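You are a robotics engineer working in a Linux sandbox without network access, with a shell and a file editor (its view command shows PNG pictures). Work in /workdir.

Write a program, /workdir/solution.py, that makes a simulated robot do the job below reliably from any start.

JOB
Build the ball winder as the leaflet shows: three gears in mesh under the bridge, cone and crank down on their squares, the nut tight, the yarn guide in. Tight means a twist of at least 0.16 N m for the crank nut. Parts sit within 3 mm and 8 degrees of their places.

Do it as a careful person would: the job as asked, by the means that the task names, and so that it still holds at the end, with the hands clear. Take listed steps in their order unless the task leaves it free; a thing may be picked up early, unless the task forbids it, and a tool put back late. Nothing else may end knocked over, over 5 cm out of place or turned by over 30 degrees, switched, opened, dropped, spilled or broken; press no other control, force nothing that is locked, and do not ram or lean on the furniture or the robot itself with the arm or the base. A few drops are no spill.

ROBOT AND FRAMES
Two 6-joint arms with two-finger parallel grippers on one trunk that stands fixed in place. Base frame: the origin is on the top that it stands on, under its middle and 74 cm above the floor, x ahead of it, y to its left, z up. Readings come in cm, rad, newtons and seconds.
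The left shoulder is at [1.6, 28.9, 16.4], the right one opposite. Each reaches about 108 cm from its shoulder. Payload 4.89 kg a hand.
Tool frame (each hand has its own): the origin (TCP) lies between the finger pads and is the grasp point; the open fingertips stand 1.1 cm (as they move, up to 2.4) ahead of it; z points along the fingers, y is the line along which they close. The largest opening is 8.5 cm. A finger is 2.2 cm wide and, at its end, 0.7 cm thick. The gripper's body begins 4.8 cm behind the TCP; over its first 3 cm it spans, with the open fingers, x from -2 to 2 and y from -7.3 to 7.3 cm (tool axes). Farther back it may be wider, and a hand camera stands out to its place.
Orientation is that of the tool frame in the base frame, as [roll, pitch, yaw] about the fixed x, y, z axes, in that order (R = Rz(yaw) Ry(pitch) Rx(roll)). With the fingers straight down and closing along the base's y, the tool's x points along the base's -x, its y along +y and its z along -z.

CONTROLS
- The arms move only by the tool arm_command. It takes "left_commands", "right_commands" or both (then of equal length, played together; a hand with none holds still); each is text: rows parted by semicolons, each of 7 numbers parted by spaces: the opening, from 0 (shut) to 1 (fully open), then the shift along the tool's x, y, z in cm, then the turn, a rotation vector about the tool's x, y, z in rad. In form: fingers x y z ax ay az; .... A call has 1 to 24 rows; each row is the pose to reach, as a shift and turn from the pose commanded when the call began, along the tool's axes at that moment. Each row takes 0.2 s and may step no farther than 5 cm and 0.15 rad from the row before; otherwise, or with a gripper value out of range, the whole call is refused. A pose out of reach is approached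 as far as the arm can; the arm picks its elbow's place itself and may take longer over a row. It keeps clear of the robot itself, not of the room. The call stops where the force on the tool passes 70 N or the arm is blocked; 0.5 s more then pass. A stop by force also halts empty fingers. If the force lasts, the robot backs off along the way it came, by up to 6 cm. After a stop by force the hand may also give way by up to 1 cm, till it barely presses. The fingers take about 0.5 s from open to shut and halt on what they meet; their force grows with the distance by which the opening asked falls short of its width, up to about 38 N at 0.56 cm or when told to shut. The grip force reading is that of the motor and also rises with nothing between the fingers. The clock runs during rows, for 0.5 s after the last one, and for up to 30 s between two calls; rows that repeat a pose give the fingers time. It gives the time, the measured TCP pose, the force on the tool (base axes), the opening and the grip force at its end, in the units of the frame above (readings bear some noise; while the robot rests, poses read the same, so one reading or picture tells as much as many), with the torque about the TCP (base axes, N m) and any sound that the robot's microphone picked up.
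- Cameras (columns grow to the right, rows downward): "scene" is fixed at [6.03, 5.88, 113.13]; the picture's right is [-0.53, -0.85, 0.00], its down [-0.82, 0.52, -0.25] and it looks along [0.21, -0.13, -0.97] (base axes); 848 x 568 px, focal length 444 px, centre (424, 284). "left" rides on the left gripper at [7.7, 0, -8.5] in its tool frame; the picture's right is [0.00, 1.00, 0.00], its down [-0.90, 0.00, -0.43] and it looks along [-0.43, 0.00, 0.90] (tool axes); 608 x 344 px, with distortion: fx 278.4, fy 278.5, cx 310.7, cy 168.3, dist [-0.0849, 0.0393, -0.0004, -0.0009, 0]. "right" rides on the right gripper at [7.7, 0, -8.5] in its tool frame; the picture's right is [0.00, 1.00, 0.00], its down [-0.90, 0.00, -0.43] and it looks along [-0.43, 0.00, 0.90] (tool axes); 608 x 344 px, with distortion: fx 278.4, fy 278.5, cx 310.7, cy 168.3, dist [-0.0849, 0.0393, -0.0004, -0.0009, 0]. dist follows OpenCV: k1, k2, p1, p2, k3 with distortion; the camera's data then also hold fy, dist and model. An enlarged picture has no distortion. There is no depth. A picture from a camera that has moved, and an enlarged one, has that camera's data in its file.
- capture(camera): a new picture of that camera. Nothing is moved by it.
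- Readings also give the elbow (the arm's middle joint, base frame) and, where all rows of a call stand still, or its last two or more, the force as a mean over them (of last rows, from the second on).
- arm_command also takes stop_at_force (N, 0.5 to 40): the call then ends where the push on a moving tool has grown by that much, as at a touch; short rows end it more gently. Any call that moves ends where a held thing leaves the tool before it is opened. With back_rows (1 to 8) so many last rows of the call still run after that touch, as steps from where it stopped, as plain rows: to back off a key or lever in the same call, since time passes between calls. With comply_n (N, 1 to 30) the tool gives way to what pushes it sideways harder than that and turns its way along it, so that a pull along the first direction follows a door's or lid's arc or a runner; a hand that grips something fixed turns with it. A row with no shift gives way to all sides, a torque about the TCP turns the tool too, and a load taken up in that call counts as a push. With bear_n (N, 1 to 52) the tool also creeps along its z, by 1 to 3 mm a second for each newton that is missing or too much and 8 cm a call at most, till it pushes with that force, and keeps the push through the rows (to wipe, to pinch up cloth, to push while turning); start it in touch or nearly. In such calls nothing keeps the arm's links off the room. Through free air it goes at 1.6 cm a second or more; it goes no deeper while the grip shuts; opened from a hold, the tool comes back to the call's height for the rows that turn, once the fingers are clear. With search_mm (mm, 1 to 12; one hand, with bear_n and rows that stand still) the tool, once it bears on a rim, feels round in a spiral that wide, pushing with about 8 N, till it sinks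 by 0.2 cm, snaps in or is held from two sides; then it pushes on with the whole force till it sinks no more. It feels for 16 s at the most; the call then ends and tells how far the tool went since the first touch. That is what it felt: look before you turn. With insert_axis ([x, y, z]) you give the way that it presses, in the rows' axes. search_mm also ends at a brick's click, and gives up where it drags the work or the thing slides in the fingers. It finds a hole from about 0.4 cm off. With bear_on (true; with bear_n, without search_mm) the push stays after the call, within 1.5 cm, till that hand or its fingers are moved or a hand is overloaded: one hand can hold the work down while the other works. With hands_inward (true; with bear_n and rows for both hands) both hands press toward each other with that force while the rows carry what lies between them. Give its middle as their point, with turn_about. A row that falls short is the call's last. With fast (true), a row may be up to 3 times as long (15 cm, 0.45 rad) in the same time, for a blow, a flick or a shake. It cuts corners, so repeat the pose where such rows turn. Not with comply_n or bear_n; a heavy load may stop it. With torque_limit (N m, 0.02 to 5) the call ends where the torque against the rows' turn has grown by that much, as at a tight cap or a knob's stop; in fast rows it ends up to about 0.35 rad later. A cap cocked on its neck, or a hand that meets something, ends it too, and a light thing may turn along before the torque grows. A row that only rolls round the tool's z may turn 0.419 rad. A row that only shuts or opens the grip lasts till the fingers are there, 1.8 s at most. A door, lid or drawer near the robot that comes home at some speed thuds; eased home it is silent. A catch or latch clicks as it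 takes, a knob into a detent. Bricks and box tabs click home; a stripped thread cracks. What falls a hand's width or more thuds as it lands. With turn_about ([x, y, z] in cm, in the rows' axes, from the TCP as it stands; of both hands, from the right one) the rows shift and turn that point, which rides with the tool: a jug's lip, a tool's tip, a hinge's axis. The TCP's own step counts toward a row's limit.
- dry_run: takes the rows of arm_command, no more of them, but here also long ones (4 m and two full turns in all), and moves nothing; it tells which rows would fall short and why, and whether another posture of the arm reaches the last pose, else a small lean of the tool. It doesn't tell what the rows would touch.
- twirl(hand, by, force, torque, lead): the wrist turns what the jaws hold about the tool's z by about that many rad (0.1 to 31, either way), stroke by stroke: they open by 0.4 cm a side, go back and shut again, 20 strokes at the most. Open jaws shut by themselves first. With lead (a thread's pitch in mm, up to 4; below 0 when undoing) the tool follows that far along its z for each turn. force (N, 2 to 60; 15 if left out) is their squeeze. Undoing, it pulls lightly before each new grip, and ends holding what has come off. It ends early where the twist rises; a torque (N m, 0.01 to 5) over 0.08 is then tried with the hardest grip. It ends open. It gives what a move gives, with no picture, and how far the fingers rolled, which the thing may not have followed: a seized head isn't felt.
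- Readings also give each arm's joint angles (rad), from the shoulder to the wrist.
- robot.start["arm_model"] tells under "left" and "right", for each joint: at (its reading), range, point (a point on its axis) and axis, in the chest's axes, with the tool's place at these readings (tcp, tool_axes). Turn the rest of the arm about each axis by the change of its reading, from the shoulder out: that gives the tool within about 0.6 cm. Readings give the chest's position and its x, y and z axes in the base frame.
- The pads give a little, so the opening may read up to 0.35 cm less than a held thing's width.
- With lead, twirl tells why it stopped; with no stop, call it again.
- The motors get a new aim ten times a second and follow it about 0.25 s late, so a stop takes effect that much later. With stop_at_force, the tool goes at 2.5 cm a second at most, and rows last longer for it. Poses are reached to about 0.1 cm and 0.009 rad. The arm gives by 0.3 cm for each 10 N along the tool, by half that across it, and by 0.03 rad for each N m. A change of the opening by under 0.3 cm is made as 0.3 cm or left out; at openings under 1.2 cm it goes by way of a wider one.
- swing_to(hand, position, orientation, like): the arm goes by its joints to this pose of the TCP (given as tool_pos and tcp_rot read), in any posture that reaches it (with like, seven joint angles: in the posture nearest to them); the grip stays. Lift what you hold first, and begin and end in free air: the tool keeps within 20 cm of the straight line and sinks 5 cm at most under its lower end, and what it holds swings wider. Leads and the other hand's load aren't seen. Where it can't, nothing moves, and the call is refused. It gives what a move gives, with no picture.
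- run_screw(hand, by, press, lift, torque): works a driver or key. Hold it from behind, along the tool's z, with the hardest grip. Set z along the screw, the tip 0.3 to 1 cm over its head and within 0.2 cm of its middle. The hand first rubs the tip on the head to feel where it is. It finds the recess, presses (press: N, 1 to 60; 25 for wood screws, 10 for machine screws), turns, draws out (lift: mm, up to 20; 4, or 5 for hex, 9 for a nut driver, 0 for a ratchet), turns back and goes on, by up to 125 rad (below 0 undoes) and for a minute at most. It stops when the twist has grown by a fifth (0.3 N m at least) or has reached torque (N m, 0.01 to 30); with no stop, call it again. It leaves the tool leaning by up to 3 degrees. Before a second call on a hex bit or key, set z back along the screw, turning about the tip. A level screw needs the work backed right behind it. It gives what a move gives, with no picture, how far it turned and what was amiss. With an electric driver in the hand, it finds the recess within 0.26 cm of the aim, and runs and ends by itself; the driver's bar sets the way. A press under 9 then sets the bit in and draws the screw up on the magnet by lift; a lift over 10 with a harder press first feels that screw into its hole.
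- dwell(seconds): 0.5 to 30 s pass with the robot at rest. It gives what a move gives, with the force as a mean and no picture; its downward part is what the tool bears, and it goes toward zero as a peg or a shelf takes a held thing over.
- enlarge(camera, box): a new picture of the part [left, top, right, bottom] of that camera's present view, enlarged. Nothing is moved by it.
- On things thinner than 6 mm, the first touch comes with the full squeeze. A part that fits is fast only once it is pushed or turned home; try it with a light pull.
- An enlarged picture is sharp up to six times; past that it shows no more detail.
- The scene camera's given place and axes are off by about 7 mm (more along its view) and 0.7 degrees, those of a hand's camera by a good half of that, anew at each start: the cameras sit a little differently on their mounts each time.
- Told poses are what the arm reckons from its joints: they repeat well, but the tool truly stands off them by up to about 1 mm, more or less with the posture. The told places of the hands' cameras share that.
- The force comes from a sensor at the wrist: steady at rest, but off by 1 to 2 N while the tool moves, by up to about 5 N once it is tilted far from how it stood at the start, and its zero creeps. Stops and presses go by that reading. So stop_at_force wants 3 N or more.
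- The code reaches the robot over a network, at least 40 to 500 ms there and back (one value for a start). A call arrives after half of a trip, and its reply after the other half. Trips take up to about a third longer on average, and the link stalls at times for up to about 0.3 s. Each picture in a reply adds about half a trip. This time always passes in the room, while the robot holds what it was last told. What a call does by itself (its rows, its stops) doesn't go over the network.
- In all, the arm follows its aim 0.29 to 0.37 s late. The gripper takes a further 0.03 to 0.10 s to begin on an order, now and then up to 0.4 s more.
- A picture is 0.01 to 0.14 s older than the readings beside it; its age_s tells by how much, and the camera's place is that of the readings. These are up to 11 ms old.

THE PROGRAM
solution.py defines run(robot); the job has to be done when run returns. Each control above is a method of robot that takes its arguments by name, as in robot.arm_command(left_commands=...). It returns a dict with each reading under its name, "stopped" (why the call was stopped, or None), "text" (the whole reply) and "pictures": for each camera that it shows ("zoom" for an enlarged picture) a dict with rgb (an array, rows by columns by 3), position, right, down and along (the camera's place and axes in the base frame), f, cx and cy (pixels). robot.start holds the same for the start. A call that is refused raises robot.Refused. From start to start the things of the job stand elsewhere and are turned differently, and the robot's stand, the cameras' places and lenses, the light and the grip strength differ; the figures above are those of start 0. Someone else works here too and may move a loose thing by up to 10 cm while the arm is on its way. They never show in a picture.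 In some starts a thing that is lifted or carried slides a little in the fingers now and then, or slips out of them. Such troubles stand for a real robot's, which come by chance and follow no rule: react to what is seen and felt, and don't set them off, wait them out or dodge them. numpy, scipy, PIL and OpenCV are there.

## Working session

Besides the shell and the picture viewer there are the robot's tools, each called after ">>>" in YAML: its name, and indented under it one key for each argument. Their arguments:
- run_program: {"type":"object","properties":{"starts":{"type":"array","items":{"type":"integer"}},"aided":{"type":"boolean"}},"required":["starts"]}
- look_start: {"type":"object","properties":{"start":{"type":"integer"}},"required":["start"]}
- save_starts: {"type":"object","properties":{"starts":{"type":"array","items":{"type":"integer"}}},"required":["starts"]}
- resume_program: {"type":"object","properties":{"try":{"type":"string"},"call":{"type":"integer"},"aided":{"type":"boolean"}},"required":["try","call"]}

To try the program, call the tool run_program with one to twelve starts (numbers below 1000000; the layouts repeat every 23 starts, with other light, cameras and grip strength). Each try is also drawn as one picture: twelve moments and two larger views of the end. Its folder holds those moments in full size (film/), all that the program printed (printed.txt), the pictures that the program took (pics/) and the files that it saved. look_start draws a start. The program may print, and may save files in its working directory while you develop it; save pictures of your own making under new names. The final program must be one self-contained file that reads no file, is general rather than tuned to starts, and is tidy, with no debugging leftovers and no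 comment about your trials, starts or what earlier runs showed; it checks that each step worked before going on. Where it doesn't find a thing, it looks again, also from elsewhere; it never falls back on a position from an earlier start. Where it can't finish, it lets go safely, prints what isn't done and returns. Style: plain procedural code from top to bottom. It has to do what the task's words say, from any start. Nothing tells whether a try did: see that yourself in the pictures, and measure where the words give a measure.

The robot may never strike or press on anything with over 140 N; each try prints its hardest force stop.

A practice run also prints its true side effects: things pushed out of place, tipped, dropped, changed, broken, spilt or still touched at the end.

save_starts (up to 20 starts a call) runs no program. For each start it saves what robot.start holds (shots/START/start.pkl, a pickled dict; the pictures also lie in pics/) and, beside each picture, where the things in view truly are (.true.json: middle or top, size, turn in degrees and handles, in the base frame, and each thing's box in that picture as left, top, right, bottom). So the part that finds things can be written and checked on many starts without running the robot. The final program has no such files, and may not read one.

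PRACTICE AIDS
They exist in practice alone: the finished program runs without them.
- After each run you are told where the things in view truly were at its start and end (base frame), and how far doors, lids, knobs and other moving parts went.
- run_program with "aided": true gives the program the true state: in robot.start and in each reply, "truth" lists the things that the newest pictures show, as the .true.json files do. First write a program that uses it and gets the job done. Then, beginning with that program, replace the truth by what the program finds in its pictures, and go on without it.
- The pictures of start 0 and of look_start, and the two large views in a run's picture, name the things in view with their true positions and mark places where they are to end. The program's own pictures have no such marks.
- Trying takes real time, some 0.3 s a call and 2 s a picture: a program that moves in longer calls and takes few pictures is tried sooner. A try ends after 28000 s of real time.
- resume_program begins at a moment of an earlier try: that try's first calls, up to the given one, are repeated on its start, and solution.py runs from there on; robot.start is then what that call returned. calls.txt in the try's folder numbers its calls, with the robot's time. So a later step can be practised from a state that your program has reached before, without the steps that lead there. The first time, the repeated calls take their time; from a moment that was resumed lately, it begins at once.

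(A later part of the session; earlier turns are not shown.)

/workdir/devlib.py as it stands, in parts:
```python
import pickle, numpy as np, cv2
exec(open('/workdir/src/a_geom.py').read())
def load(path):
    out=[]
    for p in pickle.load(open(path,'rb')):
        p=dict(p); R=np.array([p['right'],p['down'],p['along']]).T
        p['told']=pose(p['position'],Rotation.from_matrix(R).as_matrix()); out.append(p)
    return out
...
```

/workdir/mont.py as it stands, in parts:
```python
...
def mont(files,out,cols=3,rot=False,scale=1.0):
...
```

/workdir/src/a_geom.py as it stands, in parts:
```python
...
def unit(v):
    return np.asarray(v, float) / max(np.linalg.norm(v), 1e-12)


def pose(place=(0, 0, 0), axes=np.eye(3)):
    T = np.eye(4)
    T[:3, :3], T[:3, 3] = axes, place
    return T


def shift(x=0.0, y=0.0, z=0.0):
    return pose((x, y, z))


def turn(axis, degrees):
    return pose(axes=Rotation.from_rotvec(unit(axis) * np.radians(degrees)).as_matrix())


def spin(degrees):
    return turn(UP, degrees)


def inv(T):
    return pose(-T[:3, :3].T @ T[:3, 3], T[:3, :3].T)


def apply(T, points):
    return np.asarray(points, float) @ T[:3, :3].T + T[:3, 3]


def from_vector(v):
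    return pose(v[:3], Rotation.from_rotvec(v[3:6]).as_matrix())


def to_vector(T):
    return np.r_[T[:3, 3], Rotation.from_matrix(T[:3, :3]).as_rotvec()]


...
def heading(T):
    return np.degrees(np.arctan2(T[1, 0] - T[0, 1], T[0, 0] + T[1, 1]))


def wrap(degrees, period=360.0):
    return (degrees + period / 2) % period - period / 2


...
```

View /workdir/start0/pics/000_scene.png

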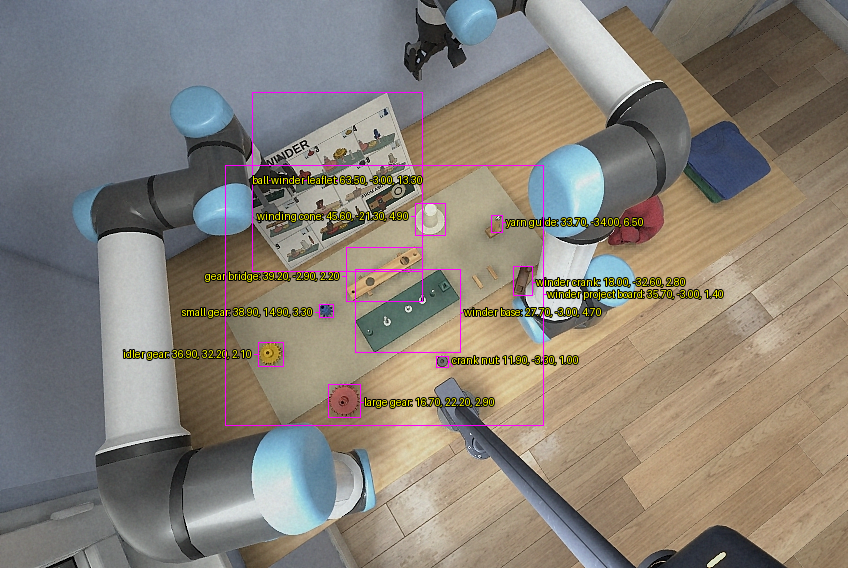

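```bash
cd /workdir && python3 - <<'E'
s=open('src/a_geom.py').read()
s=s.replace("pose(axes=Rotation.from_rotvec(unit(axis) * np.radians(degrees)).as_matrix())","pose(axes=cv2.Rodrigues(unit(axis) * np.radians(degrees))[0])")
s=s.replace("pose(v[:3], Rotation.from_rotvec(v[3:6]).as_matrix())","pose(v[:3], cv2.Rodrigues(np.array(v[3:6], float))[0])")
open('src/a_geom.py','w').write(s)
E
cat > src/d_arm.py <<'E'


# ---------------------------------------------------------------- the arms

HANDS = ("left", "right")
SIDE = dict(left=1.0, right=-1.0)
WIDEST = 8.5
CAMERA = pose((7.7, 0, -8.5), np.array([[0, -0.9028, -0.43], [1, 0, 0], [0, -0.43, 0.9028]]))


def down(yaw=0.0, lean=0.0):
    """Fingers down. At yaw 0 the camera is on the robot's side; a lean swings the fingers toward the camera."""
    return spin(yaw) @ turn((0, 1, 0), 180 + lean)


def tool_pose(cell, hand):
    now = cell["now"]
    return pose(now[hand + "_tool_pos"], Rotation.from_euler("xyz", now[hand + "_tcp_rot"]).as_matrix())


def read_arm(start, hand):
    model, chest = start["arm_model"][hand], np.array(start["chest position"])
    real = [k for k, (low, high) in enumerate(model["range"]) if high > low]
    axes = Rotation.from_matrix(np.array(model["tool_axes"]).T).as_matrix()
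    return dict(real=real, at=np.array(model["at"])[real], range=np.array(model["range"])[real],
                point=np.array(model["point"])[real] + chest, axis=np.array([unit(model["axis"][k]) for k in real]),
                tool=pose(model["tcp"] + chest, axes))


def forward(arm, angles):
    """The tool's pose at these joint angles, and a point on each joint's axis and its direction."""
    R, t, points, axes = np.eye(3), np.zeros(3), [], []
    for point, axis, change in zip(arm["point"], arm["axis"], angles - arm["at"]):
        points.append(R @ point + t)
        axes.append(R @ axis)
        R = R @ cv2.Rodrigues(axis * change)[0]
        t = points[-1] - R @ point
    return pose(t, R) @ arm["tool"], np.array(points), np.array(axes)


def joints_for(arm, goal, seed=None):
    """Joint angles that put the tool at the goal, in the arm's usual posture; None where there are none."""
    angles = np.array(arm["at"] if seed is None else seed)
    for _ in range(30):
        T, points, axes = forward(arm, angles)
        wrist = apply(T, (0, 0, -24.0))
        error = np.r_[(apply(goal, (0, 0, -24.0)) - wrist) / 30, np.cross(T[:3, 2], goal[:3, 2])]
        if np.abs(error).max() < 1e-4:
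            roll = np.radians(heading(inv(T) @ goal)) * np.sign(axes[5] @ T[:3, 2])
            angles[5] = wrap(angles[5] + roll, 2 * np.pi)
            inside = (angles > arm["range"][:, 0] + 0.06) & (angles < arm["range"][:, 1] - 0.06)
            return angles if inside.all() else None
        across = axes[:5] - np.outer(axes[:5] @ T[:3, 2], T[:3, 2])
        rates = np.c_[np.cross(axes[:5], wrist - points[:5]) / 30, across]
        step = np.linalg.solve(rates @ rates.T + 1e-4 * np.eye(5), rates @ error)
        angles[:5] += step * min(1.0, 0.35 / np.abs(step).max())
    return None


def between(a, b, part):
    return a @ from_vector(to_vector(inv(a) @ b) * part)


def in_steps(start, goals, length=4.6, angle=0.135):
    """The poses along straight lines through the goals, no farther apart than this."""
    steps = []
    for goal in goals:
        v = to_vector(inv(start) @ goal)
        n = int(max(1, np.ceil(np.linalg.norm(v[:3]) / length), np.ceil(np.linalg.norm(v[3:]) / angle)))
        steps += [start @ from_vector(v * k / n) for k in range(1, n + 1)]
        start = goal
    return steps


def as_rows(start, poses, width):
    return ";".join(" ".join("%.4f" % v for v in (width / WIDEST, *to_vector(inv(start) @ T))) for T in poses)


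def take_reply(cell, hand, reply, aimed=None):
    """Keep the readings. The commanded pose is followed as long as the measured one stays with it."""
    cell["now"] = reply
    at = tool_pose(cell, hand)
    off = np.ones(6) if aimed is None or reply["stopped"] else np.abs(to_vector(inv(aimed) @ at))
    cell["aim"][hand] = between(aimed, at, 0.2) if off[:3].max() < 0.2 and off[3:].max() < 0.02 else at
    return reply


def move(cell, hand, goals, width=None, length=4.6, **options):
    """Move the tool along straight lines through the goals. Tells whether it went all the way."""
    if width is not None:
        cell["width"][hand] = min(width, WIDEST)
    steps = in_steps(cell["aim"][hand], goals, length)
    while steps:
        start = cell["aim"][hand]
        rows = np.array([to_vector(inv(start) @ T) for T in [start, *steps[:24]]])
        change = np.diff(rows, axis=0)
        fits = (np.linalg.norm(change[:, :3], axis=1) < 4.99) & (np.linalg.norm(change[:, 3:], axis=1) < 0.149)
        count = int(np.cumprod(fits).sum())
        if count == 0:
            return False
        commands = {hand + "_commands": as_rows(start, steps[:count], cell["width"][hand])}
        if take_reply(cell, hand, cell["robot"].arm_command(**commands, **options), steps[count - 1])["stopped"]:
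            return False
        steps = steps[count:]
    return np.linalg.norm(tool_pose(cell, hand)[:3, 3] - goals[-1][:3, 3]) < 0.5
E
cat > devtail.py <<'E'


# ---- development only
import pickle, time as _time
_LOG = []
class _Rec:
    def __init__(s, robot):
        s.r = robot; s.start = robot.start; s.Refused = robot.Refused; s.n = 0
        _LOG.append(("start", {}, dict(robot.start)))
    def __getattr__(s, name):
        f = getattr(s.r, name)
        def call(**kw):
            s.n += 1
            try:
                out = f(**kw)
            except s.Refused as e:
                _LOG.append((name, kw, ("refused", str(e)))); print("  REFUSED", name, e); raise
            _LOG.append((name, kw, dict(out)))
            if out.get("stopped") and name != "dry_run": print("  [call %d t=%.1f] stopped: %s" % (s.n, out.get("time", -1), out["stopped"]))
            return out
        return call
_run = run
def run(robot):
    t0 = _time.process_time()
    try:
        _run(_Rec(robot))
    finally:
        print("cpu %.0f s, calls %d" % (_time.process_time() - t0, len(_LOG)))
        pickle.dump(_LOG, open("log.pkl", "wb"))
E
cat > e6.py <<'E'

def snap(cell,hand,box=(0,0,608,344)):
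    return cell['robot'].enlarge(camera=hand,box=list(box))
def swing(cell,hand,goal,width):
    arm=cell['arm'][hand]; a=joints_for(arm,cell['aim'][hand]); b=joints_for(arm,goal)
    n=int(np.ceil(np.abs(b-a).max()/0.1))+1
    ok=move(cell,hand,[forward(arm,a+(b-a)*k/n)[0] for k in range(1,n)]+[goal],width)
    print(hand,ok,goal[:3,3].round(1),tool_pose(cell,hand)[:3,3].round(1),b.round(2),np.array(cell['now'][hand+'_joint angles']).round(2))
def run(robot):
    cell=dict(robot=robot,now=robot.start,arm={h:read_arm(robot.start,h) for h in HANDS},width={h:WIDEST for h in HANDS})
    cell['aim']={h:tool_pose(cell,h) for h in HANDS}
    def cam(x,y,z,yaw,lean):
        R=down(yaw,lean); return pose(np.array([x,y,z])-R[:3,:3]@CAMERA[:3,3],R[:3,:3])
    for h in HANDS:
        move(cell,h,[shift(0,0,max(0,36-cell['aim'][h][2,3]))@cell['aim'][h]])
    for h in sorted(HANDS,key=lambda h:-abs(cell['aim'][h][1,3])):
        swing(cell,h,cam(34,SIDE[h]*26,44,0,5),8.5)
        snap(cell,h)
    for h in HANDS:
        swing(cell,h,cam(34,SIDE[h]*24,44,0,35),8.5)
        snap(cell,h)
E
cat src/a_geom.py src/d_arm.py e6.py devtail.py > solution.py
python3 - <<'E'
import pickle,time
exec(open('/workdir/solution.py').read())
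s=pickle.load(open('/workdir/shots/0/start.pkl','rb'))
for h in HANDS:
    arm=read_arm(s,h)
    print(forward(arm,arm['at'])[0].round(3))
    for T in (shift(30,SIDE[h]*10,5)@down(40,0),shift(12,SIDE[h]*28,5)@down(0,0),shift(12,SIDE[h]*28,5)@down(-60*SIDE[h],30),shift(25,-SIDE[h]*30,5)@down(170,0),shift(45,SIDE[h]*25,35)@down(0,35)):
        t=time.time(); q=joints_for(arm,T); print(None if q is None else (q.round(2),np.abs(forward(arm,q)[0]-T).max().round(4)),round(time.time()-t,4))
E
```

```text
[[-1.000e+00 -1.000e-03 -1.000e-03  5.502e+01]
 [-1.000e-03  1.000e+00 -0.000e+00  1.120e+01]
 [ 1.000e-03  0.000e+00 -1.000e+00  3.320e+01]
 [ 0.000e+00  0.000e+00  0.000e+00  1.000e+00]]
(array([0.59, 0.05, 2.38, 2.43, 1.57, 1.28]), np.float64(0.0002)) 0.0014
None 0.0014
(array([ 0.6 , -0.35,  2.64,  1.8 ,  1.79, -0.39]), np.float64(0.0)) 0.0017
(array([ 1.13,  0.74,  1.32,  2.06,  1.57, -2.18]), np.float64(0.0001)) 0.0011
(array([0.07, 0.15, 1.36, 0.91, 1.53, 0.06]), np.float64(0.0)) 0.0009
[[-1.000e+00 -0.000e+00  2.000e-03  6.748e+01]
 [-0.000e+00  1.000e+00 -3.000e-03 -3.620e+01]
 [-2.000e-03 -3.000e-03 -1.000e+00  2.887e+01]
 [ 0.000e+00  0.000e+00  0.000e+00  1.000e+00]]
(array([ 0.59,  0.05,  2.38,  2.43,  1.57, -0.11]), np.float64(0.0001)) 0.0013
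None 0.0015
(array([ 0.6 , -0.35,  2.64,  1.81,  1.79, -0.39]), np.float64(0.001)) 0.0014
(array([ 1.13,  0.74,  1.32,  2.06,  1.57, -1.83]), np.float64(0.0061)) 0.0014
(array([0.07, 0.15, 1.36, 0.91, 1.53, 0.06]), np.float64(0.0005)) 0.0009
```

>>> run_program:
  starts: [0,2,3,4,6,8,10,12,14,17,19,21]
  aided: true

```text
start 0: the program ran to its end; ended at 11 s after 10 calls; force stops 0; side effects: none; picture: runs/009_start0/film.png
truly, at the start (base frame, cm): large gear middle [16.7, 22.2, 2.9], turned -145.0 degrees; idler gear middle [36.9, 32.2, 2.1], turned 68.0 degrees; small gear middle [38.9, 14.9, 3.3], turned -53.0 degrees; gear bridge middle [39.2, -2.9, 2.2], turned -90.0 degrees; winding cone middle [45.6, -21.3, 4.9], turned -108.0 degrees; winder crank middle [18.0, -32.6, 2.8], turned -50.0 degrees; yarn guide middle [33.7, -34.0, 6.5], turned -90.0 degrees; crank nut middle [11.9, -3.3, 1.0], turned -32.0 degrees; ball winder leaflet middle [63.5, -3.0, 13.3], turned -90.0 degrees; winder project board middle [35.7, -3.0, 1.4], turned -90.0 degrees; winder base middle [27.7, -3.0, 4.7], turned -90.0 degrees
truly, at the end (base frame, cm): large gear middle [16.7, 22.2, 2.9], turned -145.0 degrees; idler gear middle [36.9, 32.2, 2.1], turned 68.0 degrees; small gear middle [38.9, 14.9, 3.3], turned -53.0 degrees; gear bridge middle [39.2, -2.9, 2.2], turned -90.0 degrees; winding cone middle [45.6, -21.3, 4.9], turned -108.0 degrees; winder crank middle [18.0, -32.6, 2.8], turned -50.0 degrees; yarn guide middle [33.7, -34.0, 6.5], turned -90.0 degrees; crank nut middle [11.9, -3.3, 1.0], turned -32.0 degrees; winder base middle [27.7, -3.0, 4.7], turned -90.0 degrees; winder project board middle [35.7, -3.0, 1.4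], turned -90.0 degrees; ball winder leaflet middle [63.5, -3.0, 13.3], turned -90.0 degrees
right True [ 40.9 -26.   34.9] [ 40.8 -26.1  34.9] [ 0.07 -0.26  1.77  1.42  1.56  0.07] [ 0.07 -0.26  0.    1.77  1.42  1.57  0.07]
left True [40.9 26.  34.9] [40.9 26.  34.8] [ 0.07 -0.26  1.77  1.42  1.56  0.07] [ 0.06 -0.27  0.    1.78  1.43  1.56  0.06]
left True [35.4 24.  32.6] [35.4 24.  32.6] [ 0.1  -0.06  1.65  0.98  1.51  0.09] [ 0.11 -0.06  0.    1.64  0.98  1.51  0.09]
right True [ 35.4 -24.   32.6] [ 35.4 -24.   32.6] [ 0.1  -0.06  1.65  0.98  1.51  0.09] [ 0.1  -0.06  0.    1.65  0.98  1.51  0.08]
cpu 0 s, calls 11

start 2: the program ran to its end; ended at 11 s after 10 calls; force stops 0; side effects: none; picture: runs/009_start2/film.png
truly, at the start (base frame, cm): large gear middle [12.1, 27.9, 2.9], turned -152.0 degrees; idler gear middle [31.2, 30.1, 2.1], turned -28.0 degrees; small gear middle [42.9, 3.3, 3.3], turned 25.0 degrees; gear bridge middle [34.2, 2.0, 2.2], turned -90.0 degrees; winding cone middle [31.5, -20.0, 4.9], turned -54.0 degrees; winder crank middle [12.5, -23.6, 2.8], turned -135.0 degrees; yarn guide middle [28.7, -29.0, 6.5], turned -90.0 degrees; crank nut middle [13.0, -17.0, 1.0], turned -61.0 degrees; ball winder leaflet middle [58.2, 1.2, 13.3], turned -89.0 degrees; winder project board middle [30.7, 2.0, 1.4], turned -90.0 degrees
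truly, at the end (base frame, cm): large gear middle [12.1, 27.9, 2.9], turned -152.0 degrees; idler gear middle [31.2, 30.1, 2.1], turned -28.0 degrees; small gear middle [42.9, 3.3, 3.3], turned 25.0 degrees; gear bridge middle [34.2, 2.0, 2.2], turned -90.0 degrees; winding cone middle [31.5, -20.0, 4.9], turned -54.0 degrees; winder crank middle [12.5, -23.6, 2.8], turned -135.0 degrees; yarn guide middle [28.7, -29.0, 6.5], turned -90.0 degrees; crank nut middle [13.0, -17.0, 1.0], turned -61.0 degrees; winder project board middle [30.7, 2.0, 1.4], turned -90.0 degrees; ball winder leaflet middle [58.2, 1.2, 13.3], turned -89.0 degrees; winder base middle [22.7, 2.0, 4.7], turned -90.0 degrees
right True [ 40.9 -26.   34.9] [ 40.9 -26.   34.9] [ 0.07 -0.26  1.77  1.42  1.56  0.07] [ 0.07 -0.26  0.    1.78  1.43  1.57  0.07]
left True [40.9 26.  34.9] [40.9 26.  34.8] [ 0.07 -0.26  1.77  1.42  1.56  0.07] [ 0.07 -0.27  0.    1.78  1.43  1.56  0.07]
left True [35.4 24.  32.6] [35.5 24.  32.6] [ 0.1  -0.06  1.65  0.98  1.51  0.09] [ 0.1  -0.06  0.    1.64  0.98  1.51  0.09]
right True [ 35.4 -24.   32.6] [ 35.4 -24.   32.6] [ 0.1  -0.06  1.65  0.98  1.51  0.09] [ 0.1  -0.06  0.    1.65  0.98  1.51  0.08]
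cpu 0 s, calls 11

start 3: the program ran to its end; ended at 14 s after 10 calls; force stops 0; side effects: none; picture: runs/009_start3/film.png
truly, at the start (base frame, cm): large gear middle [17.7, 26.8, 3.3], turned -124.0 degrees; idler gear middle [31.8, 31.6, 2.1], turned 6.0 degrees; small gear middle [42.6, 0.6, 3.3], turned 25.0 degrees; gear bridge middle [34.2, 2.0, 2.2], turned -90.0 degrees; winding cone middle [32.7, -19.3, 4.9], turned 70.0 degrees; winder crank middle [13.0, 11.4, 2.6], turned -89.0 degrees; yarn guide middle [28.7, -29.0, 6.5], turned -90.0 degrees; crank nut middle [21.3, -35.0, 1.9], turned 88.0 degrees; ball winder leaflet middle [58.2, 3.9, 13.3], turned -91.0 degrees; winder project board middle [30.7, 2.0, 1.4], turned -90.0 degrees; winder base middle [22.7, 2.0, 4.7], turned -90.0 degrees
truly, at the end (base frame, cm): large gear middle [17.7, 26.8, 3.3], turned -124.0 degrees; small gear middle [42.6, 0.6, 3.3], turned 25.0 degrees; gear bridge middle [34.2, 2.0, 2.2], turned -90.0 degrees; winding cone middle [32.7, -19.3, 4.9], turned 70.0 degrees; winder crank middle [13.0, 11.4, 2.6], turned -89.0 degrees; yarn guide middle [28.7, -29.0, 6.5], turned -90.0 degrees; crank nut middle [21.3, -35.0, 1.9], turned 88.0 degrees; ball winder leaflet middle [58.2, 3.9, 13.3], turned -91.0 degrees; winder project board middle [30.7, 2.0, 1.4], turned -90.0 degrees; winder base middle [22.7, 2.0, 4.7], turned -90.0 degrees
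right True [ 40.9 -26.   34.9] [ 40.9 -26.   34.8] [ 0.07 -0.26  1.77  1.42  1.56  0.07] [ 0.07 -0.27  0.    1.78  1.43  1.56  0.07]
left True [40.9 26.  34.9] [41.  26.  34.8] [ 0.07 -0.26  1.77  1.42  1.56  0.07] [ 0.06 -0.26  0.    1.77  1.42  1.56  0.06]
left True [35.4 24.  32.6] [35.4 24.  32.6] [ 0.1  -0.06  1.65  0.98  1.51  0.09] [ 0.1  -0.06  0.    1.65  0.98  1.51  0.09]
right True [ 35.4 -24.   32.6] [ 35.4 -24.   32.6] [ 0.1  -0.06  1.65  0.98  1.51  0.09] [ 0.1  -0.06  0.    1.65  0.98  1.51  0.09]
cpu 0 s, calls 11

start 4: the program ran to its end; ended at 10 s after 10 calls; force stops 0; side effects: none; picture: runs/009_start4/film.png
truly, at the start (base frame, cm): idler gear middle [32.8, 31.6, 2.1], turned -150.0 degrees; small gear middle [37.2, 21.2, 3.3], turned -61.0 degrees; gear bridge middle [34.2, 2.0, 2.2], turned -90.0 degrees; winding cone middle [36.8, -17.3, 4.9], turned -114.0 degrees; yarn guide middle [28.7, -29.0, 6.5], turned -90.0 degrees; crank nut middle [20.5, -35.9, 1.9], turned -138.0 degrees; ball winder leaflet middle [58.5, 2.0, 13.3], turned -90.0 degrees; winder project board middle [30.7, 2.0, 1.4], turned -90.0 degrees
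truly, at the end (base frame, cm): large gear middle [20.9, 28.1, 3.3], turned -79.0 degrees; idler gear middle [32.8, 31.6, 2.1], turned -150.0 degrees; small gear middle [37.2, 21.2, 3.3], turned -61.0 degrees; gear bridge middle [34.2, 2.0, 2.2], turned -90.0 degrees; winding cone middle [36.8, -17.3, 4.9], turned -114.0 degrees; winder crank middle [11.3, -26.8, 2.7], turned 34.0 degrees; yarn guide middle [28.7, -29.0, 6.5], turned -90.0 degrees; crank nut middle [20.5, -35.9, 1.9], turned -138.0 degrees; winder project board middle [30.7, 2.0, 1.4], turned -90.0 degrees; ball winder leaflet middle [58.5, 2.0, 13.3], turned -90.0 degrees; winder base middle [22.7, 2.0, 4.7], turned -90.0 degrees
left True [40.9 26.  34.9] [40.8 26.  34.9] [ 0.07 -0.26  1.77  1.42  1.56  0.07] [ 0.07 -0.26  0.    1.77  1.42  1.57  0.07]
right True [ 40.9 -26.   34.9] [ 40.9 -26.   34.8] [ 0.07 -0.26  1.77  1.42  1.56  0.07] [ 0.07 -0.27  0.    1.78  1.43  1.56  0.07]
left True [35.4 24.  32.6] [35.4 24.  32.7] [ 0.1  -0.06  1.65  0.98  1.51  0.09] [ 0.1  -0.06  0.    1.65  0.98  1.51  0.08]
right True [ 35.4 -24.   32.6] [ 35.5 -24.   32.7] [ 0.1  -0.06  1.65  0.98  1.51  0.08] [ 0.1  -0.06  0.    1.65  0.98  1.51  0.08]
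cpu 0 s, calls 11

start 6: the program ran to its end; ended at 12 s after 10 calls; force stops 0; side effects: none; picture: runs/009_start6/film.png
truly, at the start (base frame, cm): large gear middle [17.5, 24.8, 3.3], turned -15.0 degrees; small gear middle [40.1, 19.5, 3.3], turned -78.0 degrees; gear bridge middle [34.2, 2.0, 2.2], turned -90.0 degrees; winding cone middle [34.2, -19.9, 4.9], turned 60.0 degrees; yarn guide middle [28.7, -29.0, 6.5], turned -90.0 degrees; crank nut middle [18.6, -40.2, 1.3], turned -50.0 degrees; ball winder leaflet middle [58.5, 2.0, 13.3], turned -90.0 degrees
truly, at the end (base frame, cm): large gear middle [17.5, 24.8, 3.3], turned -15.0 degrees; idler gear middle [31.8, 26.4, 2.1], turned 46.0 degrees; small gear middle [40.1, 19.5, 3.3], turned -78.0 degrees; gear bridge middle [34.2, 2.0, 2.2], turned -90.0 degrees; winding cone middle [34.2, -19.9, 4.9], turned 60.0 degrees; winder crank middle [11.7, -17.2, 2.7], turned 145.0 degrees; yarn guide middle [28.7, -29.0, 6.5], turned -90.0 degrees; crank nut middle [18.6, -40.2, 1.3], turned -50.0 degrees; winder project board middle [30.7, 2.0, 1.4], turned -90.0 degrees; ball winder leaflet middle [58.5, 2.0, 13.3], turned -90.0 degrees; winder base middle [22.7, 2.0, 4.7], turned -90.0 degrees
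left True [40.9 26.  34.9] [40.9 26.  34.8] [ 0.07 -0.26  1.77  1.42  1.56  0.07] [ 0.07 -0.26  0.    1.77  1.42  1.56  0.07]
right True [ 40.9 -26.   34.9] [ 40.9 -26.   34.9] [ 0.07 -0.26  1.77  1.42  1.56  0.07] [ 0.07 -0.26  0.    1.78  1.43  1.56  0.07]
left True [35.4 24.  32.6] [35.4 24.  32.6] [ 0.1  -0.06  1.65  0.98  1.51  0.09] [ 0.1  -0.06  0.    1.65  0.98  1.51  0.08]
right True [ 35.4 -24.   32.6] [ 35.5 -24.   32.6] [ 0.1  -0.06  1.65  0.98  1.51  0.09] [ 0.11 -0.06  0.    1.64  0.98  1.52  0.09]
cpu 0 s, calls 11

start 8: the program ran to its end; ended at 11 s after 10 calls; force stops 0; side effects: none; picture: runs/009_start8/film.png
truly, at the start (base frame, cm): large gear middle [29.8, 29.0, 3.3], turned -148.0 degrees; idler gear middle [43.8, 25.5, 2.1], turned 45.0 degrees; small gear middle [48.8, 2.2, 3.3], turned 123.0 degrees; gear bridge middle [39.2, -3.0, 2.2], turned -90.0 degrees; winding cone middle [42.2, -23.0, 4.9], turned 177.0 degrees; winder crank middle [30.1, -42.6, 3.1], turned -55.0 degrees; yarn guide middle [33.7, -34.0, 6.5], turned -90.0 degrees; crank nut middle [10.0, -5.6, 1.0], turned 66.0 degrees; ball winder leaflet middle [63.5, -3.0, 13.3], turned -90.0 degrees; winder project board middle [35.7, -3.0, 1.4], turned -90.0 degrees; winder base middle [27.7, -3.0, 4.7], turned -90.0 degrees
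truly, at the end (base frame, cm): large gear middle [29.8, 29.0, 3.3], turned -148.0 degrees; idler gear middle [43.8, 25.5, 2.1], turned 45.0 degrees; small gear middle [48.8, 2.2, 3.3], turned 123.0 degrees; gear bridge middle [39.2, -3.0, 2.2], turned -90.0 degrees; winding cone middle [42.2, -23.0, 4.9], turned 177.0 degrees; winder crank middle [30.1, -42.6, 3.1], turned -55.0 degrees; yarn guide middle [33.7, -34.0, 6.5], turned -90.0 degrees; crank nut middle [10.0, -5.6, 1.0], turned 66.0 degrees; winder base middle [27.7, -3.0, 4.7], turned -90.0 degrees; winder project board middle [35.7, -3.0, 1.4], turned -90.0 degrees; ball winder leaflet middle [63.5, -3.0, 13.3], turned -90.0 degrees
right True [ 40.9 -26.   34.9] [ 40.9 -26.   34.8] [ 0.07 -0.26  1.77  1.42  1.56  0.07] [ 0.07 -0.26  0.    1.78  1.43  1.57  0.07]
left True [40.9 26.  34.9] [40.9 25.9 34.9] [ 0.07 -0.26  1.77  1.42  1.56  0.07] [ 0.07 -0.26  0.    1.77  1.42  1.56  0.07]
left True [35.4 24.  32.6] [35.5 24.  32.7] [ 0.1  -0.06  1.65  0.98  1.51  0.09] [ 0.1  -0.06  0.    1.64  0.98  1.51  0.08]
right True [ 35.4 -24.   32.6] [ 35.4 -24.   32.6] [ 0.1  -0.06  1.65  0.98  1.51  0.09] [ 0.1  -0.06  0.    1.65  0.98  1.51  0.09]
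cpu 0 s, calls 11

start 10: the program ran to its end; ended at 11 s after 10 calls; force stops 0; side effects: none; picture: runs/009_start10/film.png
truly, at the start (base frame, cm): large gear middle [13.0, 8.4, 2.4], turned 25.0 degrees; idler gear middle [37.4, 31.7, 2.1], turned 123.0 degrees; small gear middle [44.8, -0.8, 3.3], turned -156.0 degrees; gear bridge middle [39.2, -2.9, 2.2], turned -90.0 degrees; winding cone middle [33.7, -24.0, 4.9], turned -90.0 degrees; winder crank middle [22.9, -31.5, 3.1], turned -149.0 degrees; yarn guide middle [33.7, -34.0, 6.5], turned -90.0 degrees; crank nut middle [16.9, -18.9, 1.4], turned -95.0 degrees; ball winder leaflet middle [63.3, 1.9, 13.3], turned -91.0 degrees; winder project board middle [35.7, -3.0, 1.4], turned -90.0 degrees; winder base middle [27.7, -3.0, 4.7], turned -90.0 degrees
truly, at the end (base frame, cm): large gear middle [13.0, 8.4, 2.4], turned 25.0 degrees; idler gear middle [37.4, 31.7, 2.1], turned 123.0 degrees; small gear middle [44.8, -0.8, 3.3], turned -156.0 degrees; gear bridge middle [39.2, -2.9, 2.2], turned -90.0 degrees; winding cone middle [33.7, -24.0, 4.9], turned -90.0 degrees; winder crank middle [22.9, -31.5, 3.1], turned -149.0 degrees; yarn guide middle [33.7, -34.0, 6.5], turned -90.0 degrees; crank nut middle [16.9, -18.9, 1.4], turned -95.0 degrees; winder base middle [27.7, -3.0, 4.7], turned -90.0 degrees; winder project board middle [35.7, -3.0, 1.4], turned -90.0 degrees; ball winder leaflet middle [63.3, 1.9, 13.3], turned -91.0 degrees
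right True [ 40.9 -26.   34.9] [ 40.9 -26.   34.9] [ 0.07 -0.26  1.77  1.42  1.56  0.07] [ 0.07 -0.26  0.    1.78  1.42  1.57  0.07]
left True [40.9 26.  34.9] [40.9 26.  34.9] [ 0.07 -0.26  1.77  1.42  1.56  0.07] [ 0.07 -0.26  0.    1.77  1.42  1.56  0.07]
left True [35.4 24.  32.6] [35.4 24.  32.7] [ 0.1  -0.06  1.65  0.98  1.51  0.09] [ 0.1  -0.06  0.    1.64  0.98  1.51  0.08]
right True [ 35.4 -24.   32.6] [ 35.4 -24.   32.6] [ 0.1  -0.06  1.65  0.98  1.51  0.09] [ 0.11 -0.06  0.    1.65  0.98  1.52  0.09]
cpu 0 s, calls 11

start 12: the program ran to its end; ended at 11 s after 10 calls; force stops 0; side effects: none; picture: runs/009_start12/film.png
truly, at the start (base frame, cm): large gear middle [21.1, 37.8, 3.3], turned -163.0 degrees; idler gear middle [30.7, 35.6, 2.1], turned 104.0 degrees; small gear middle [35.9, 23.9, 3.3], turned 47.0 degrees; gear bridge middle [34.2, 2.0, 2.2], turned -90.0 degrees; winding cone middle [40.5, -16.9, 4.9], turned -99.0 degrees; winder crank middle [22.7, -41.0, 2.5], turned -175.0 degrees; yarn guide middle [28.7, -29.0, 6.5], turned -90.0 degrees; crank nut middle [24.2, -31.3, 1.9], turned -45.0 degrees; ball winder leaflet middle [58.5, 2.0, 13.3], turned -90.0 degrees; winder project board middle [30.7, 2.0, 1.4], turned -90.0 degrees; winder base middle [22.7, 2.0, 4.7], turned -90.0 degrees
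truly, at the end (base frame, cm): large gear middle [21.1, 37.8, 3.3], turned -163.0 degrees; idler gear middle [30.7, 35.6, 2.1], turned 104.0 degrees; small gear middle [35.9, 23.9, 3.3], turned 47.0 degrees; gear bridge middle [34.2, 2.0, 2.2], turned -90.0 degrees; winding cone middle [40.5, -16.9, 4.9], turned -99.0 degrees; winder crank middle [22.7, -41.0, 2.5], turned -175.0 degrees; yarn guide middle [28.7, -29.0, 6.5], turned -90.0 degrees; crank nut middle [24.2, -31.3, 1.9], turned -45.0 degrees; winder project board middle [30.7, 2.0, 1.4], turned -90.0 degrees; ball winder leaflet middle [58.5, 2.0, 13.3], turned -90.0 degrees; winder base middle [22.7, 2.0, 4.7], turned -90.0 degrees
left True [40.9 26.  34.9] [41.  26.  34.9] [ 0.07 -0.26  1.77  1.42  1.56  0.07] [ 0.07 -0.26  0.    1.77  1.42  1.56  0.07]
right True [ 40.9 -26.   34.9] [ 40.9 -26.   34.9] [ 0.07 -0.26  1.77  1.42  1.56  0.07] [ 0.07 -0.26  0.    1.77  1.42  1.56  0.07]
left True [35.4 24.  32.6] [35.4 24.  32.6] [ 0.1  -0.06  1.65  0.98  1.51  0.09] [ 0.11 -0.06  0.    1.64  0.98  1.51  0.08]
right True [ 35.4 -24.   32.6] [ 35.4 -24.   32.6] [ 0.1  -0.06  1.65  0.98  1.51  0.08] [ 0.1  -0.06  0.    1.65  0.98  1.51  0.09]
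cpu 0 s, calls 11

start 14: the program ran to its end; ended at 10 s after 10 calls; force stops 0; side effects: none; picture: runs/009_start14/film.png
truly, at the start (base frame, cm): large gear middle [17.9, 26.5, 3.3], turned -1.0 degrees; idler gear middle [30.8, 30.5, 2.1], turned 158.0 degrees; small gear middle [42.4, 6.1, 3.3], turned 171.0 degrees; gear bridge middle [34.2, 2.0, 2.2], turned -90.0 degrees; winding cone middle [34.6, -19.6, 4.9], turned -134.0 degrees; winder crank middle [11.4, -13.7, 2.7], turned 22.0 degrees; yarn guide middle [28.7, -29.0, 6.5], turned -90.0 degrees; crank nut middle [18.7, -42.2, 1.4], turned -2.0 degrees; ball winder leaflet middle [58.1, -0.5, 13.3], turned -90.0 degrees; winder project board middle [30.7, 2.0, 1.4], turned -90.0 degrees
truly, at the end (base frame, cm): large gear middle [17.9, 26.5, 3.3], turned -1.0 degrees; idler gear middle [30.8, 30.5, 2.1], turned 158.0 degrees; small gear middle [42.4, 6.1, 3.3], turned 171.0 degrees; gear bridge middle [34.2, 2.0, 2.2], turned -90.0 degrees; winding cone middle [34.6, -19.6, 4.9], turned -134.0 degrees; winder crank middle [11.4, -13.7, 2.7], turned 22.0 degrees; yarn guide middle [28.7, -29.0, 6.5], turned -90.0 degrees; crank nut middle [18.7, -42.2, 1.4], turned -2.0 degrees; winder project board middle [30.7, 2.0, 1.4], turned -90.0 degrees; winder base middle [22.7, 2.0, 4.7], turned -90.0 degrees; ball winder leaflet middle [58.1, -0.5, 13.3], turned -90.0 degrees
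right True [ 40.9 -26.   34.9] [ 40.9 -26.   34.8] [ 0.07 -0.26  1.77  1.42  1.56  0.07] [ 0.07 -0.26  0.    1.78  1.43  1.56  0.07]
left True [40.9 26.  34.9] [40.9 26.  34.9] [ 0.07 -0.26  1.77  1.42  1.56  0.07] [ 0.07 -0.26  0.    1.78  1.42  1.56  0.07]
left True [35.4 24.  32.6] [35.4 23.9 32.6] [ 0.1  -0.06  1.65  0.98  1.51  0.09] [ 0.11 -0.06  0.    1.65  0.98  1.51  0.09]
right True [ 35.4 -24.   32.6] [ 35.4 -24.   32.7] [ 0.1  -0.06  1.64  0.98  1.51  0.09] [ 0.1  -0.06  0.    1.64  0.98  1.51  0.09]
cpu 0 s, calls 11

start 17: the program ran to its end; ended at 10 s after 10 calls; force stops 0; side effects: none; picture: runs/009_start17/film.png
truly, at the start (base frame, cm): large gear middle [20.4, 33.7, 3.3], turned -139.0 degrees; idler gear middle [35.2, 27.0, 2.1], turned 98.0 degrees; small gear middle [31.9, 17.9, 3.3], turned -87.0 degrees; gear bridge middle [34.2, 2.0, 2.2], turned -90.0 degrees; winding cone middle [35.6, -20.1, 4.9], turned -152.0 degrees; yarn guide middle [28.7, -29.0, 6.5], turned -90.0 degrees; crank nut middle [25.9, -37.4, 1.9], turned 85.0 degrees; ball winder leaflet middle [58.5, 2.0, 13.3], turned -90.0 degrees
truly, at the end (base frame, cm): idler gear middle [35.2, 27.0, 2.1], turned 98.0 degrees; small gear middle [31.9, 17.9, 3.3], turned -87.0 degrees; gear bridge middle [34.2, 2.0, 2.2], turned -90.0 degrees; winding cone middle [35.6, -20.1, 4.9], turned -152.0 degrees; winder crank middle [9.9, -20.1, 2.2], turned -67.0 degrees; yarn guide middle [28.7, -29.0, 6.5], turned -90.0 degrees; crank nut middle [25.9, -37.4, 1.9], turned 85.0 degrees; winder project board middle [30.7, 2.0, 1.4], turned -90.0 degrees; ball winder leaflet middle [58.5, 2.0, 13.3], turned -90.0 degrees; winder base middle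 [22.7, 2.0, 4.7], turned -90.0 degrees
right True [ 40.9 -26.   34.9] [ 40.9 -26.   34.9] [ 0.07 -0.26  1.77  1.42  1.56  0.07] [ 0.07 -0.26  0.    1.77  1.42  1.57  0.07]
left True [40.9 26.  34.9] [40.9 26.  34.8] [ 0.07 -0.26  1.77  1.42  1.56  0.07] [ 0.07 -0.26  0.    1.78  1.43  1.57  0.07]
left True [35.4 24.  32.6] [35.5 24.  32.7] [ 0.1  -0.06  1.65  0.98  1.51  0.09] [ 0.11 -0.06  0.    1.64  0.98  1.52  0.09]
right True [ 35.4 -24.   32.6] [ 35.5 -24.   32.6] [ 0.1  -0.06  1.65  0.98  1.51  0.09] [ 0.11 -0.06  0.    1.65  0.98  1.51  0.09]
cpu 0 s, calls 11

start 19: the program ran to its end; ended at 13 s after 10 calls; force stops 0; side effects: none; picture: runs/009_start19/film.png
truly, at the start (base frame, cm): large gear middle [20.7, 37.9, 3.3], turned -131.0 degrees; idler gear middle [31.6, 31.6, 2.1], turned 17.0 degrees; small gear middle [41.5, 13.1, 3.3], turned -95.0 degrees; gear bridge middle [34.2, 2.0, 2.2], turned -90.0 degrees; winding cone middle [35.0, -17.6, 4.9], turned -97.0 degrees; winder crank middle [20.0, -19.8, 3.4], turned 2.0 degrees; yarn guide middle [28.7, -29.0, 6.5], turned -90.0 degrees; crank nut middle [23.6, -28.3, 1.9], turned 56.0 degrees; ball winder leaflet middle [58.5, 2.0, 13.3], turned -90.0 degrees
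truly, at the end (base frame, cm): large gear middle [20.7, 37.9, 3.3], turned -131.0 degrees; idler gear middle [31.6, 31.6, 2.1], turned 17.0 degrees; small gear middle [41.5, 13.1, 3.3], turned -95.0 degrees; gear bridge middle [34.2, 2.0, 2.2], turned -90.0 degrees; winding cone middle [35.0, -17.6, 4.9], turned -97.0 degrees; winder crank middle [20.0, -19.8, 3.4], turned 2.0 degrees; yarn guide middle [28.7, -29.0, 6.5], turned -90.0 degrees; crank nut middle [23.6, -28.3, 1.9], turned 56.0 degrees; winder project board middle [30.7, 2.0, 1.4], turned -90.0 degrees; ball winder leaflet middle [58.5, 2.0, 13.3], turned -90.0 degrees; winder base middle [22.7, 2.0, 4.7], turned -90.0 degrees
right True [ 40.9 -26.   34.9] [ 40.9 -26.   34.8] [ 0.07 -0.26  1.77  1.42  1.56  0.07] [ 0.07 -0.27  0.    1.78  1.43  1.56  0.07]
left True [40.9 26.  34.9] [40.9 26.  34.8] [ 0.07 -0.26  1.77  1.42  1.56  0.07] [ 0.07 -0.26  0.    1.78  1.43  1.56  0.07]
left True [35.4 24.  32.6] [35.4 24.  32.6] [ 0.1  -0.06  1.65  0.98  1.51  0.08] [ 0.11 -0.06  0.    1.65  0.98  1.51  0.09]
right True [ 35.4 -24.   32.6] [ 35.5 -24.   32.6] [ 0.1  -0.06  1.65  0.98  1.51  0.09] [ 0.11 -0.06  0.    1.64  0.98  1.51  0.09]
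cpu 0 s, calls 11

start 21: the program ran to its end; ended at 15 s after 10 calls; force stops 0; side effects: none; picture: runs/009_start21/film.png
truly, at the start (base frame, cm): large gear middle [11.9, -4.3, 2.9], turned 83.0 degrees; idler gear middle [29.9, 38.8, 2.1], turned 39.0 degrees; small gear middle [33.4, 21.7, 3.3], turned -6.0 degrees; gear bridge middle [34.2, 2.0, 2.2], turned -90.0 degrees; winding cone middle [28.7, -19.0, 4.9], turned -90.0 degrees; winder crank middle [16.3, -36.2, 3.1], turned -94.0 degrees; yarn guide middle [28.7, -29.0, 6.5], turned -90.0 degrees; crank nut middle [24.7, -29.7, 1.9], turned 73.0 degrees; ball winder leaflet middle [58.5, 2.0, 13.3], turned -90.0 degrees; winder project board middle [30.7, 2.0, 1.4], turned -90.0 degrees; winder base middle [22.7, 2.0, 4.7], turned -90.0 degrees
truly, at the end (base frame, cm): large gear middle [11.9, -4.3, 2.9], turned 83.0 degrees; idler gear middle [29.9, 38.8, 2.1], turned 39.0 degrees; small gear middle [33.4, 21.7, 3.3], turned -6.0 degrees; gear bridge middle [34.2, 2.0, 2.2], turned -90.0 degrees; winding cone middle [28.7, -19.0, 4.9], turned -90.0 degrees; winder crank middle [16.3, -36.2, 3.1], turned -94.0 degrees; yarn guide middle [28.7, -29.0, 6.5], turned -90.0 degrees; crank nut middle [24.7, -29.7, 1.9], turned 73.0 degrees; winder project board middle [30.7, 2.0, 1.4], turned -90.0 degrees; ball winder leaflet middle [58.5, 2.0, 13.3], turned -90.0 degrees; winder base middle [22.7, 2.0, 4.7], turned -90.0 degrees
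right True [ 40.9 -26.   34.9] [ 40.9 -26.   34.9] [ 0.07 -0.26  1.77  1.42  1.56  0.07] [ 0.07 -0.26  0.    1.77  1.42  1.57  0.07]
left True [40.9 26.  34.9] [41.  26.  34.8] [ 0.07 -0.26  1.77  1.42  1.56  0.07] [ 0.06 -0.26  0.    1.77  1.43  1.56  0.06]
left True [35.4 24.  32.6] [35.4 24.  32.6] [ 0.1  -0.06  1.65  0.98  1.51  0.09] [ 0.11 -0.06  0.    1.64  0.98  1.51  0.09]
right True [ 35.4 -24.   32.6] [ 35.4 -24.   32.7] [ 0.1  -0.06  1.65  0.98  1.51  0.09] [ 0.11 -0.06  0.    1.64  0.98  1.51  0.08]
cpu 0 s, calls 11
```

```bash
cd /workdir && cat mont.py | head -30; python3 - <<'E'
import pickle,numpy as np,cv2
from mont import mont
ims=[]
for s in (0,6,10,21):
    L=pickle.load(open(f'runs/009_start{s}/log.pkl','rb'))
    P=[(kw['camera'],o['pictures']['zoom']) for n,kw,o in L if n=='enlarge']
    for h in('left','right'):
        ims+= [p['rgb'][::-1,::-1] for c,p in P if c==h]
    print([(p['f'],p['cx'],p['cy'],p['rgb'].shape) for c,p in P][:1])
ims=[ims[4*i+k] for i in range(4) for k in (0,2,1,3)]
mont([cv2.resize(np.ascontiguousarray(i),None,fx=0.75,fy=0.75,interpolation=cv2.INTER_AREA) for i in ims],'v/a.png',4)
print([k for k in L[3][2]])
E
```

```text
import sys,glob
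from PIL import Image, ImageDraw
def mont(files,out,cols=3,rot=False,scale=1.0):
    ims=[Image.open(f).convert('RGB') if isinstance(f,str) else Image.fromarray(f) for f in files]
    w=int(max(i.width for i in ims)*scale); h=int(max(i.height for i in ims)*scale)
    W=Image.new('RGB',(w*cols,h*((len(ims)+cols-1)//cols)))
    for i,(f,im) in enumerate(zip(files,ims)):
        if rot: im=im.rotate(180)
        if scale!=1: im=im.resize((int(im.width*scale),int(im.height*scale)),Image.LANCZOS)
        ImageDraw.Draw(im).text((3,3),f.split('/')[-1][:-4] if isinstance(f,str) else str(i),fill='magenta',font_size=14)
        W.paste(im,(w*(i%cols),h*(i//cols)))
    W.save(out)
if __name__=='__main__':
    a=sys.argv[1:]; rot='-r' in a; a=[x for x in a if x!='-r']
    mont(a[3:],a[0],int(a[1]),rot,float(a[2]))
[(266.2, 309.3, 168.9, (346, 608, 3))]
[(266.2, 309.3, 168.9, (346, 608, 3))]
[(266.2, 309.3, 168.9, (346, 608, 3))]
[(266.2, 309.3, 168.9, (346, 608, 3))]
['stopped', 'text', 'time', 'left_tool_pos', 'left_tcp_rot', 'left_ft_force', 'left_moment', 'left_width', 'left_grasp_force', 'left_joint angles', 'left_elbow', 'right_tool_pos', 'right_tcp_rot', 'right_ft_force', 'right_moment', 'right_width', 'right_grasp_force', 'right_joint angles', 'right_elbow', "right joints allow a turn about the tool's z of", 'chest position', 'chest axes', 'truth', 'pictures']
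```

View /workdir/v/a.png

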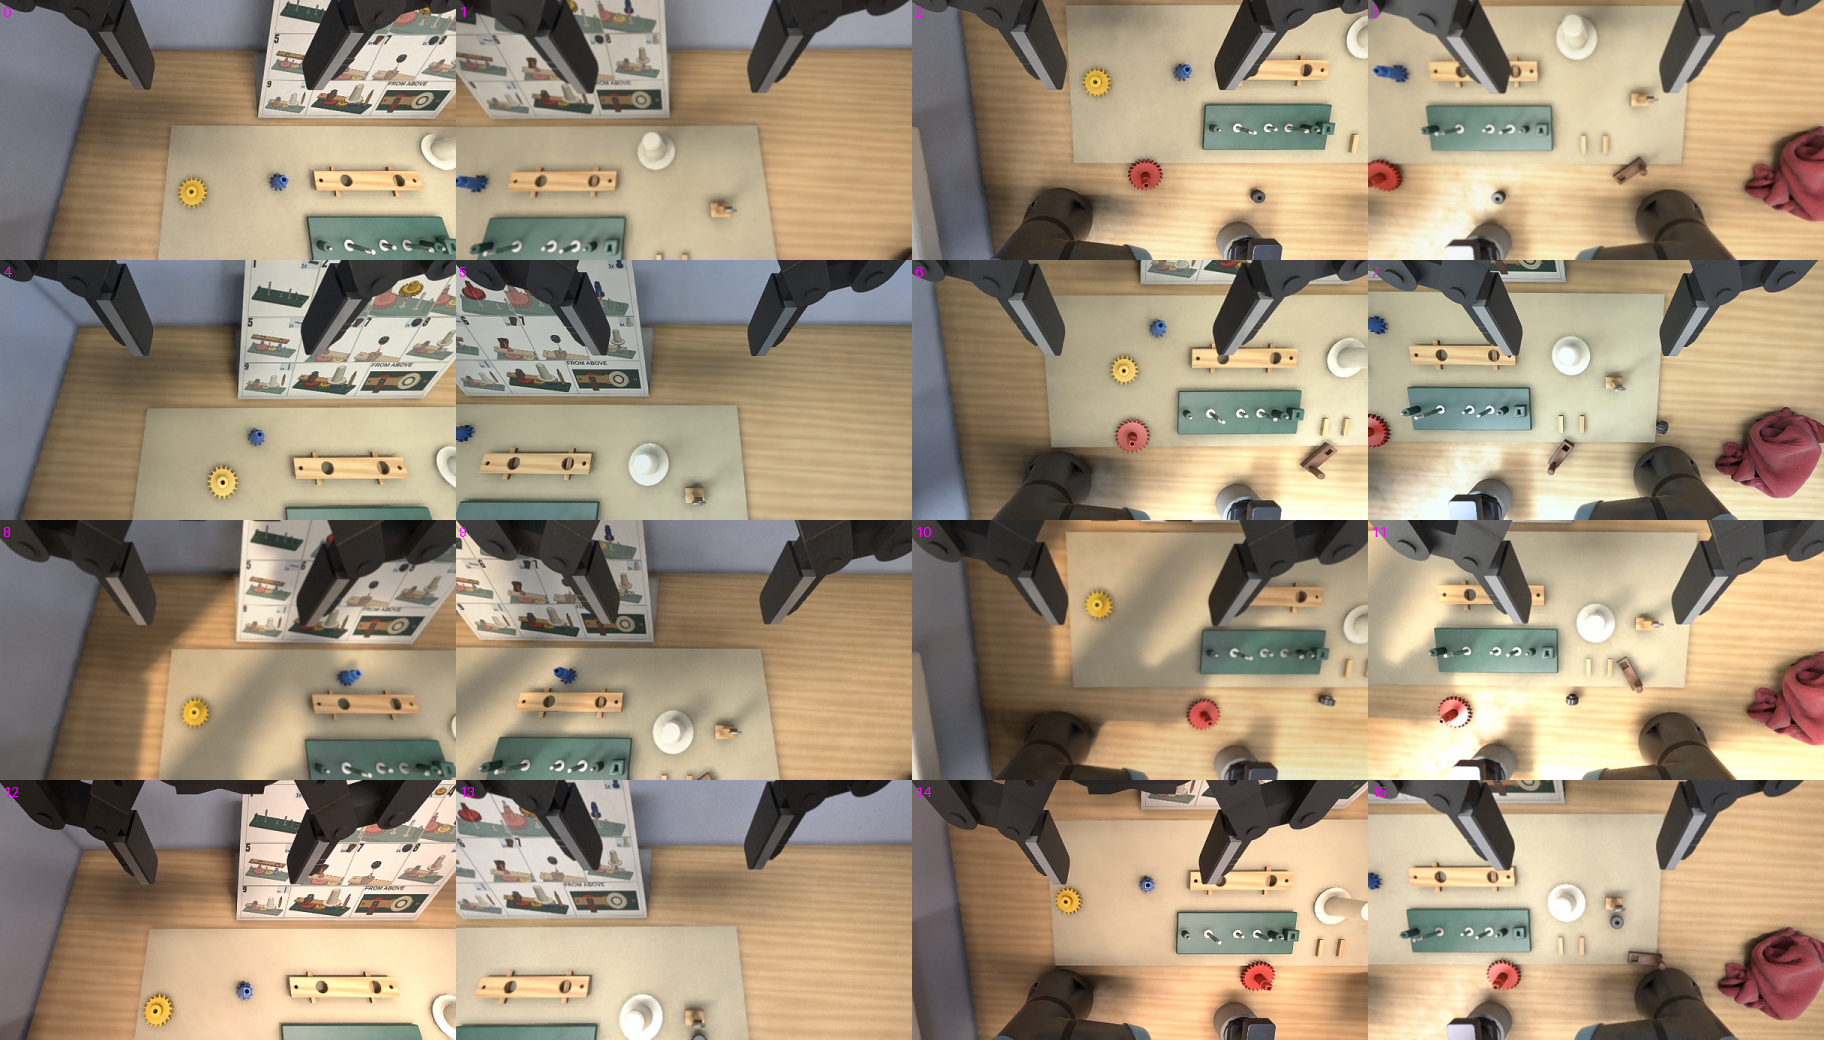

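```bash
cd /workdir && python3 - <<'E'
from devlib import *
S=load('runs/005_start1/shots.pkl')+load('runs/007_start1/shots.pkl')
print([(i,s['tag']) for i,s in enumerate(S)])
ims=[s['rgb'][::-1,::-1].copy() for s in S if s['tag'] in('guide','nut','guide_other','crank_other','cone_other')]
mont(ims,'v/a.png',3,scale=0.9)
E
```

```text
[(0, 'base_side'), (1, 'base_side'), (2, 'base_side'), (3, 'base_side'), (4, 'base_top'), (5, 'base_top'), (6, 'base_top'), (7, 'base_top'), (8, 'bridge'), (9, 'bridge'), (10, 'small'), (11, 'small'), (12, 'cone'), (13, 'cone'), (14, 'guide'), (15, 'guide'), (16, 'nut'), (17, 'crank'), (18, 'crank'), (19, 'idler'), (20, 'idler'), (21, 'large'), (22, 'large'), (23, 'cal'), (24, 'cal'), (25, 'cal'), (26, 'cal'), (27, 'cal'), (28, 'cal'), (29, 'cal'), (30, 'cal'), (31, 'cal'), (32, 'cal'), (33, 'cal'), (34, 'cal'), (35, 'cal'), (36, 'cal'), (37, 'step'), (38, 'step'), (39, 'step'), (40, 'step'), (41, 'step'), (42, 'step'), (43, 'cone_hand'), (44, 'cone_other'), (45, 'cone_other'), (46, 'guide_hand'), (47, 'guide_other'), (48, 'guide_other'), (49, 'crank_hand'), (50, 'crank_other'), (51, 'crank_other'), (52, 'nut_hand'), (53, 'nut_other'), (54, 'nut_other')]
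```

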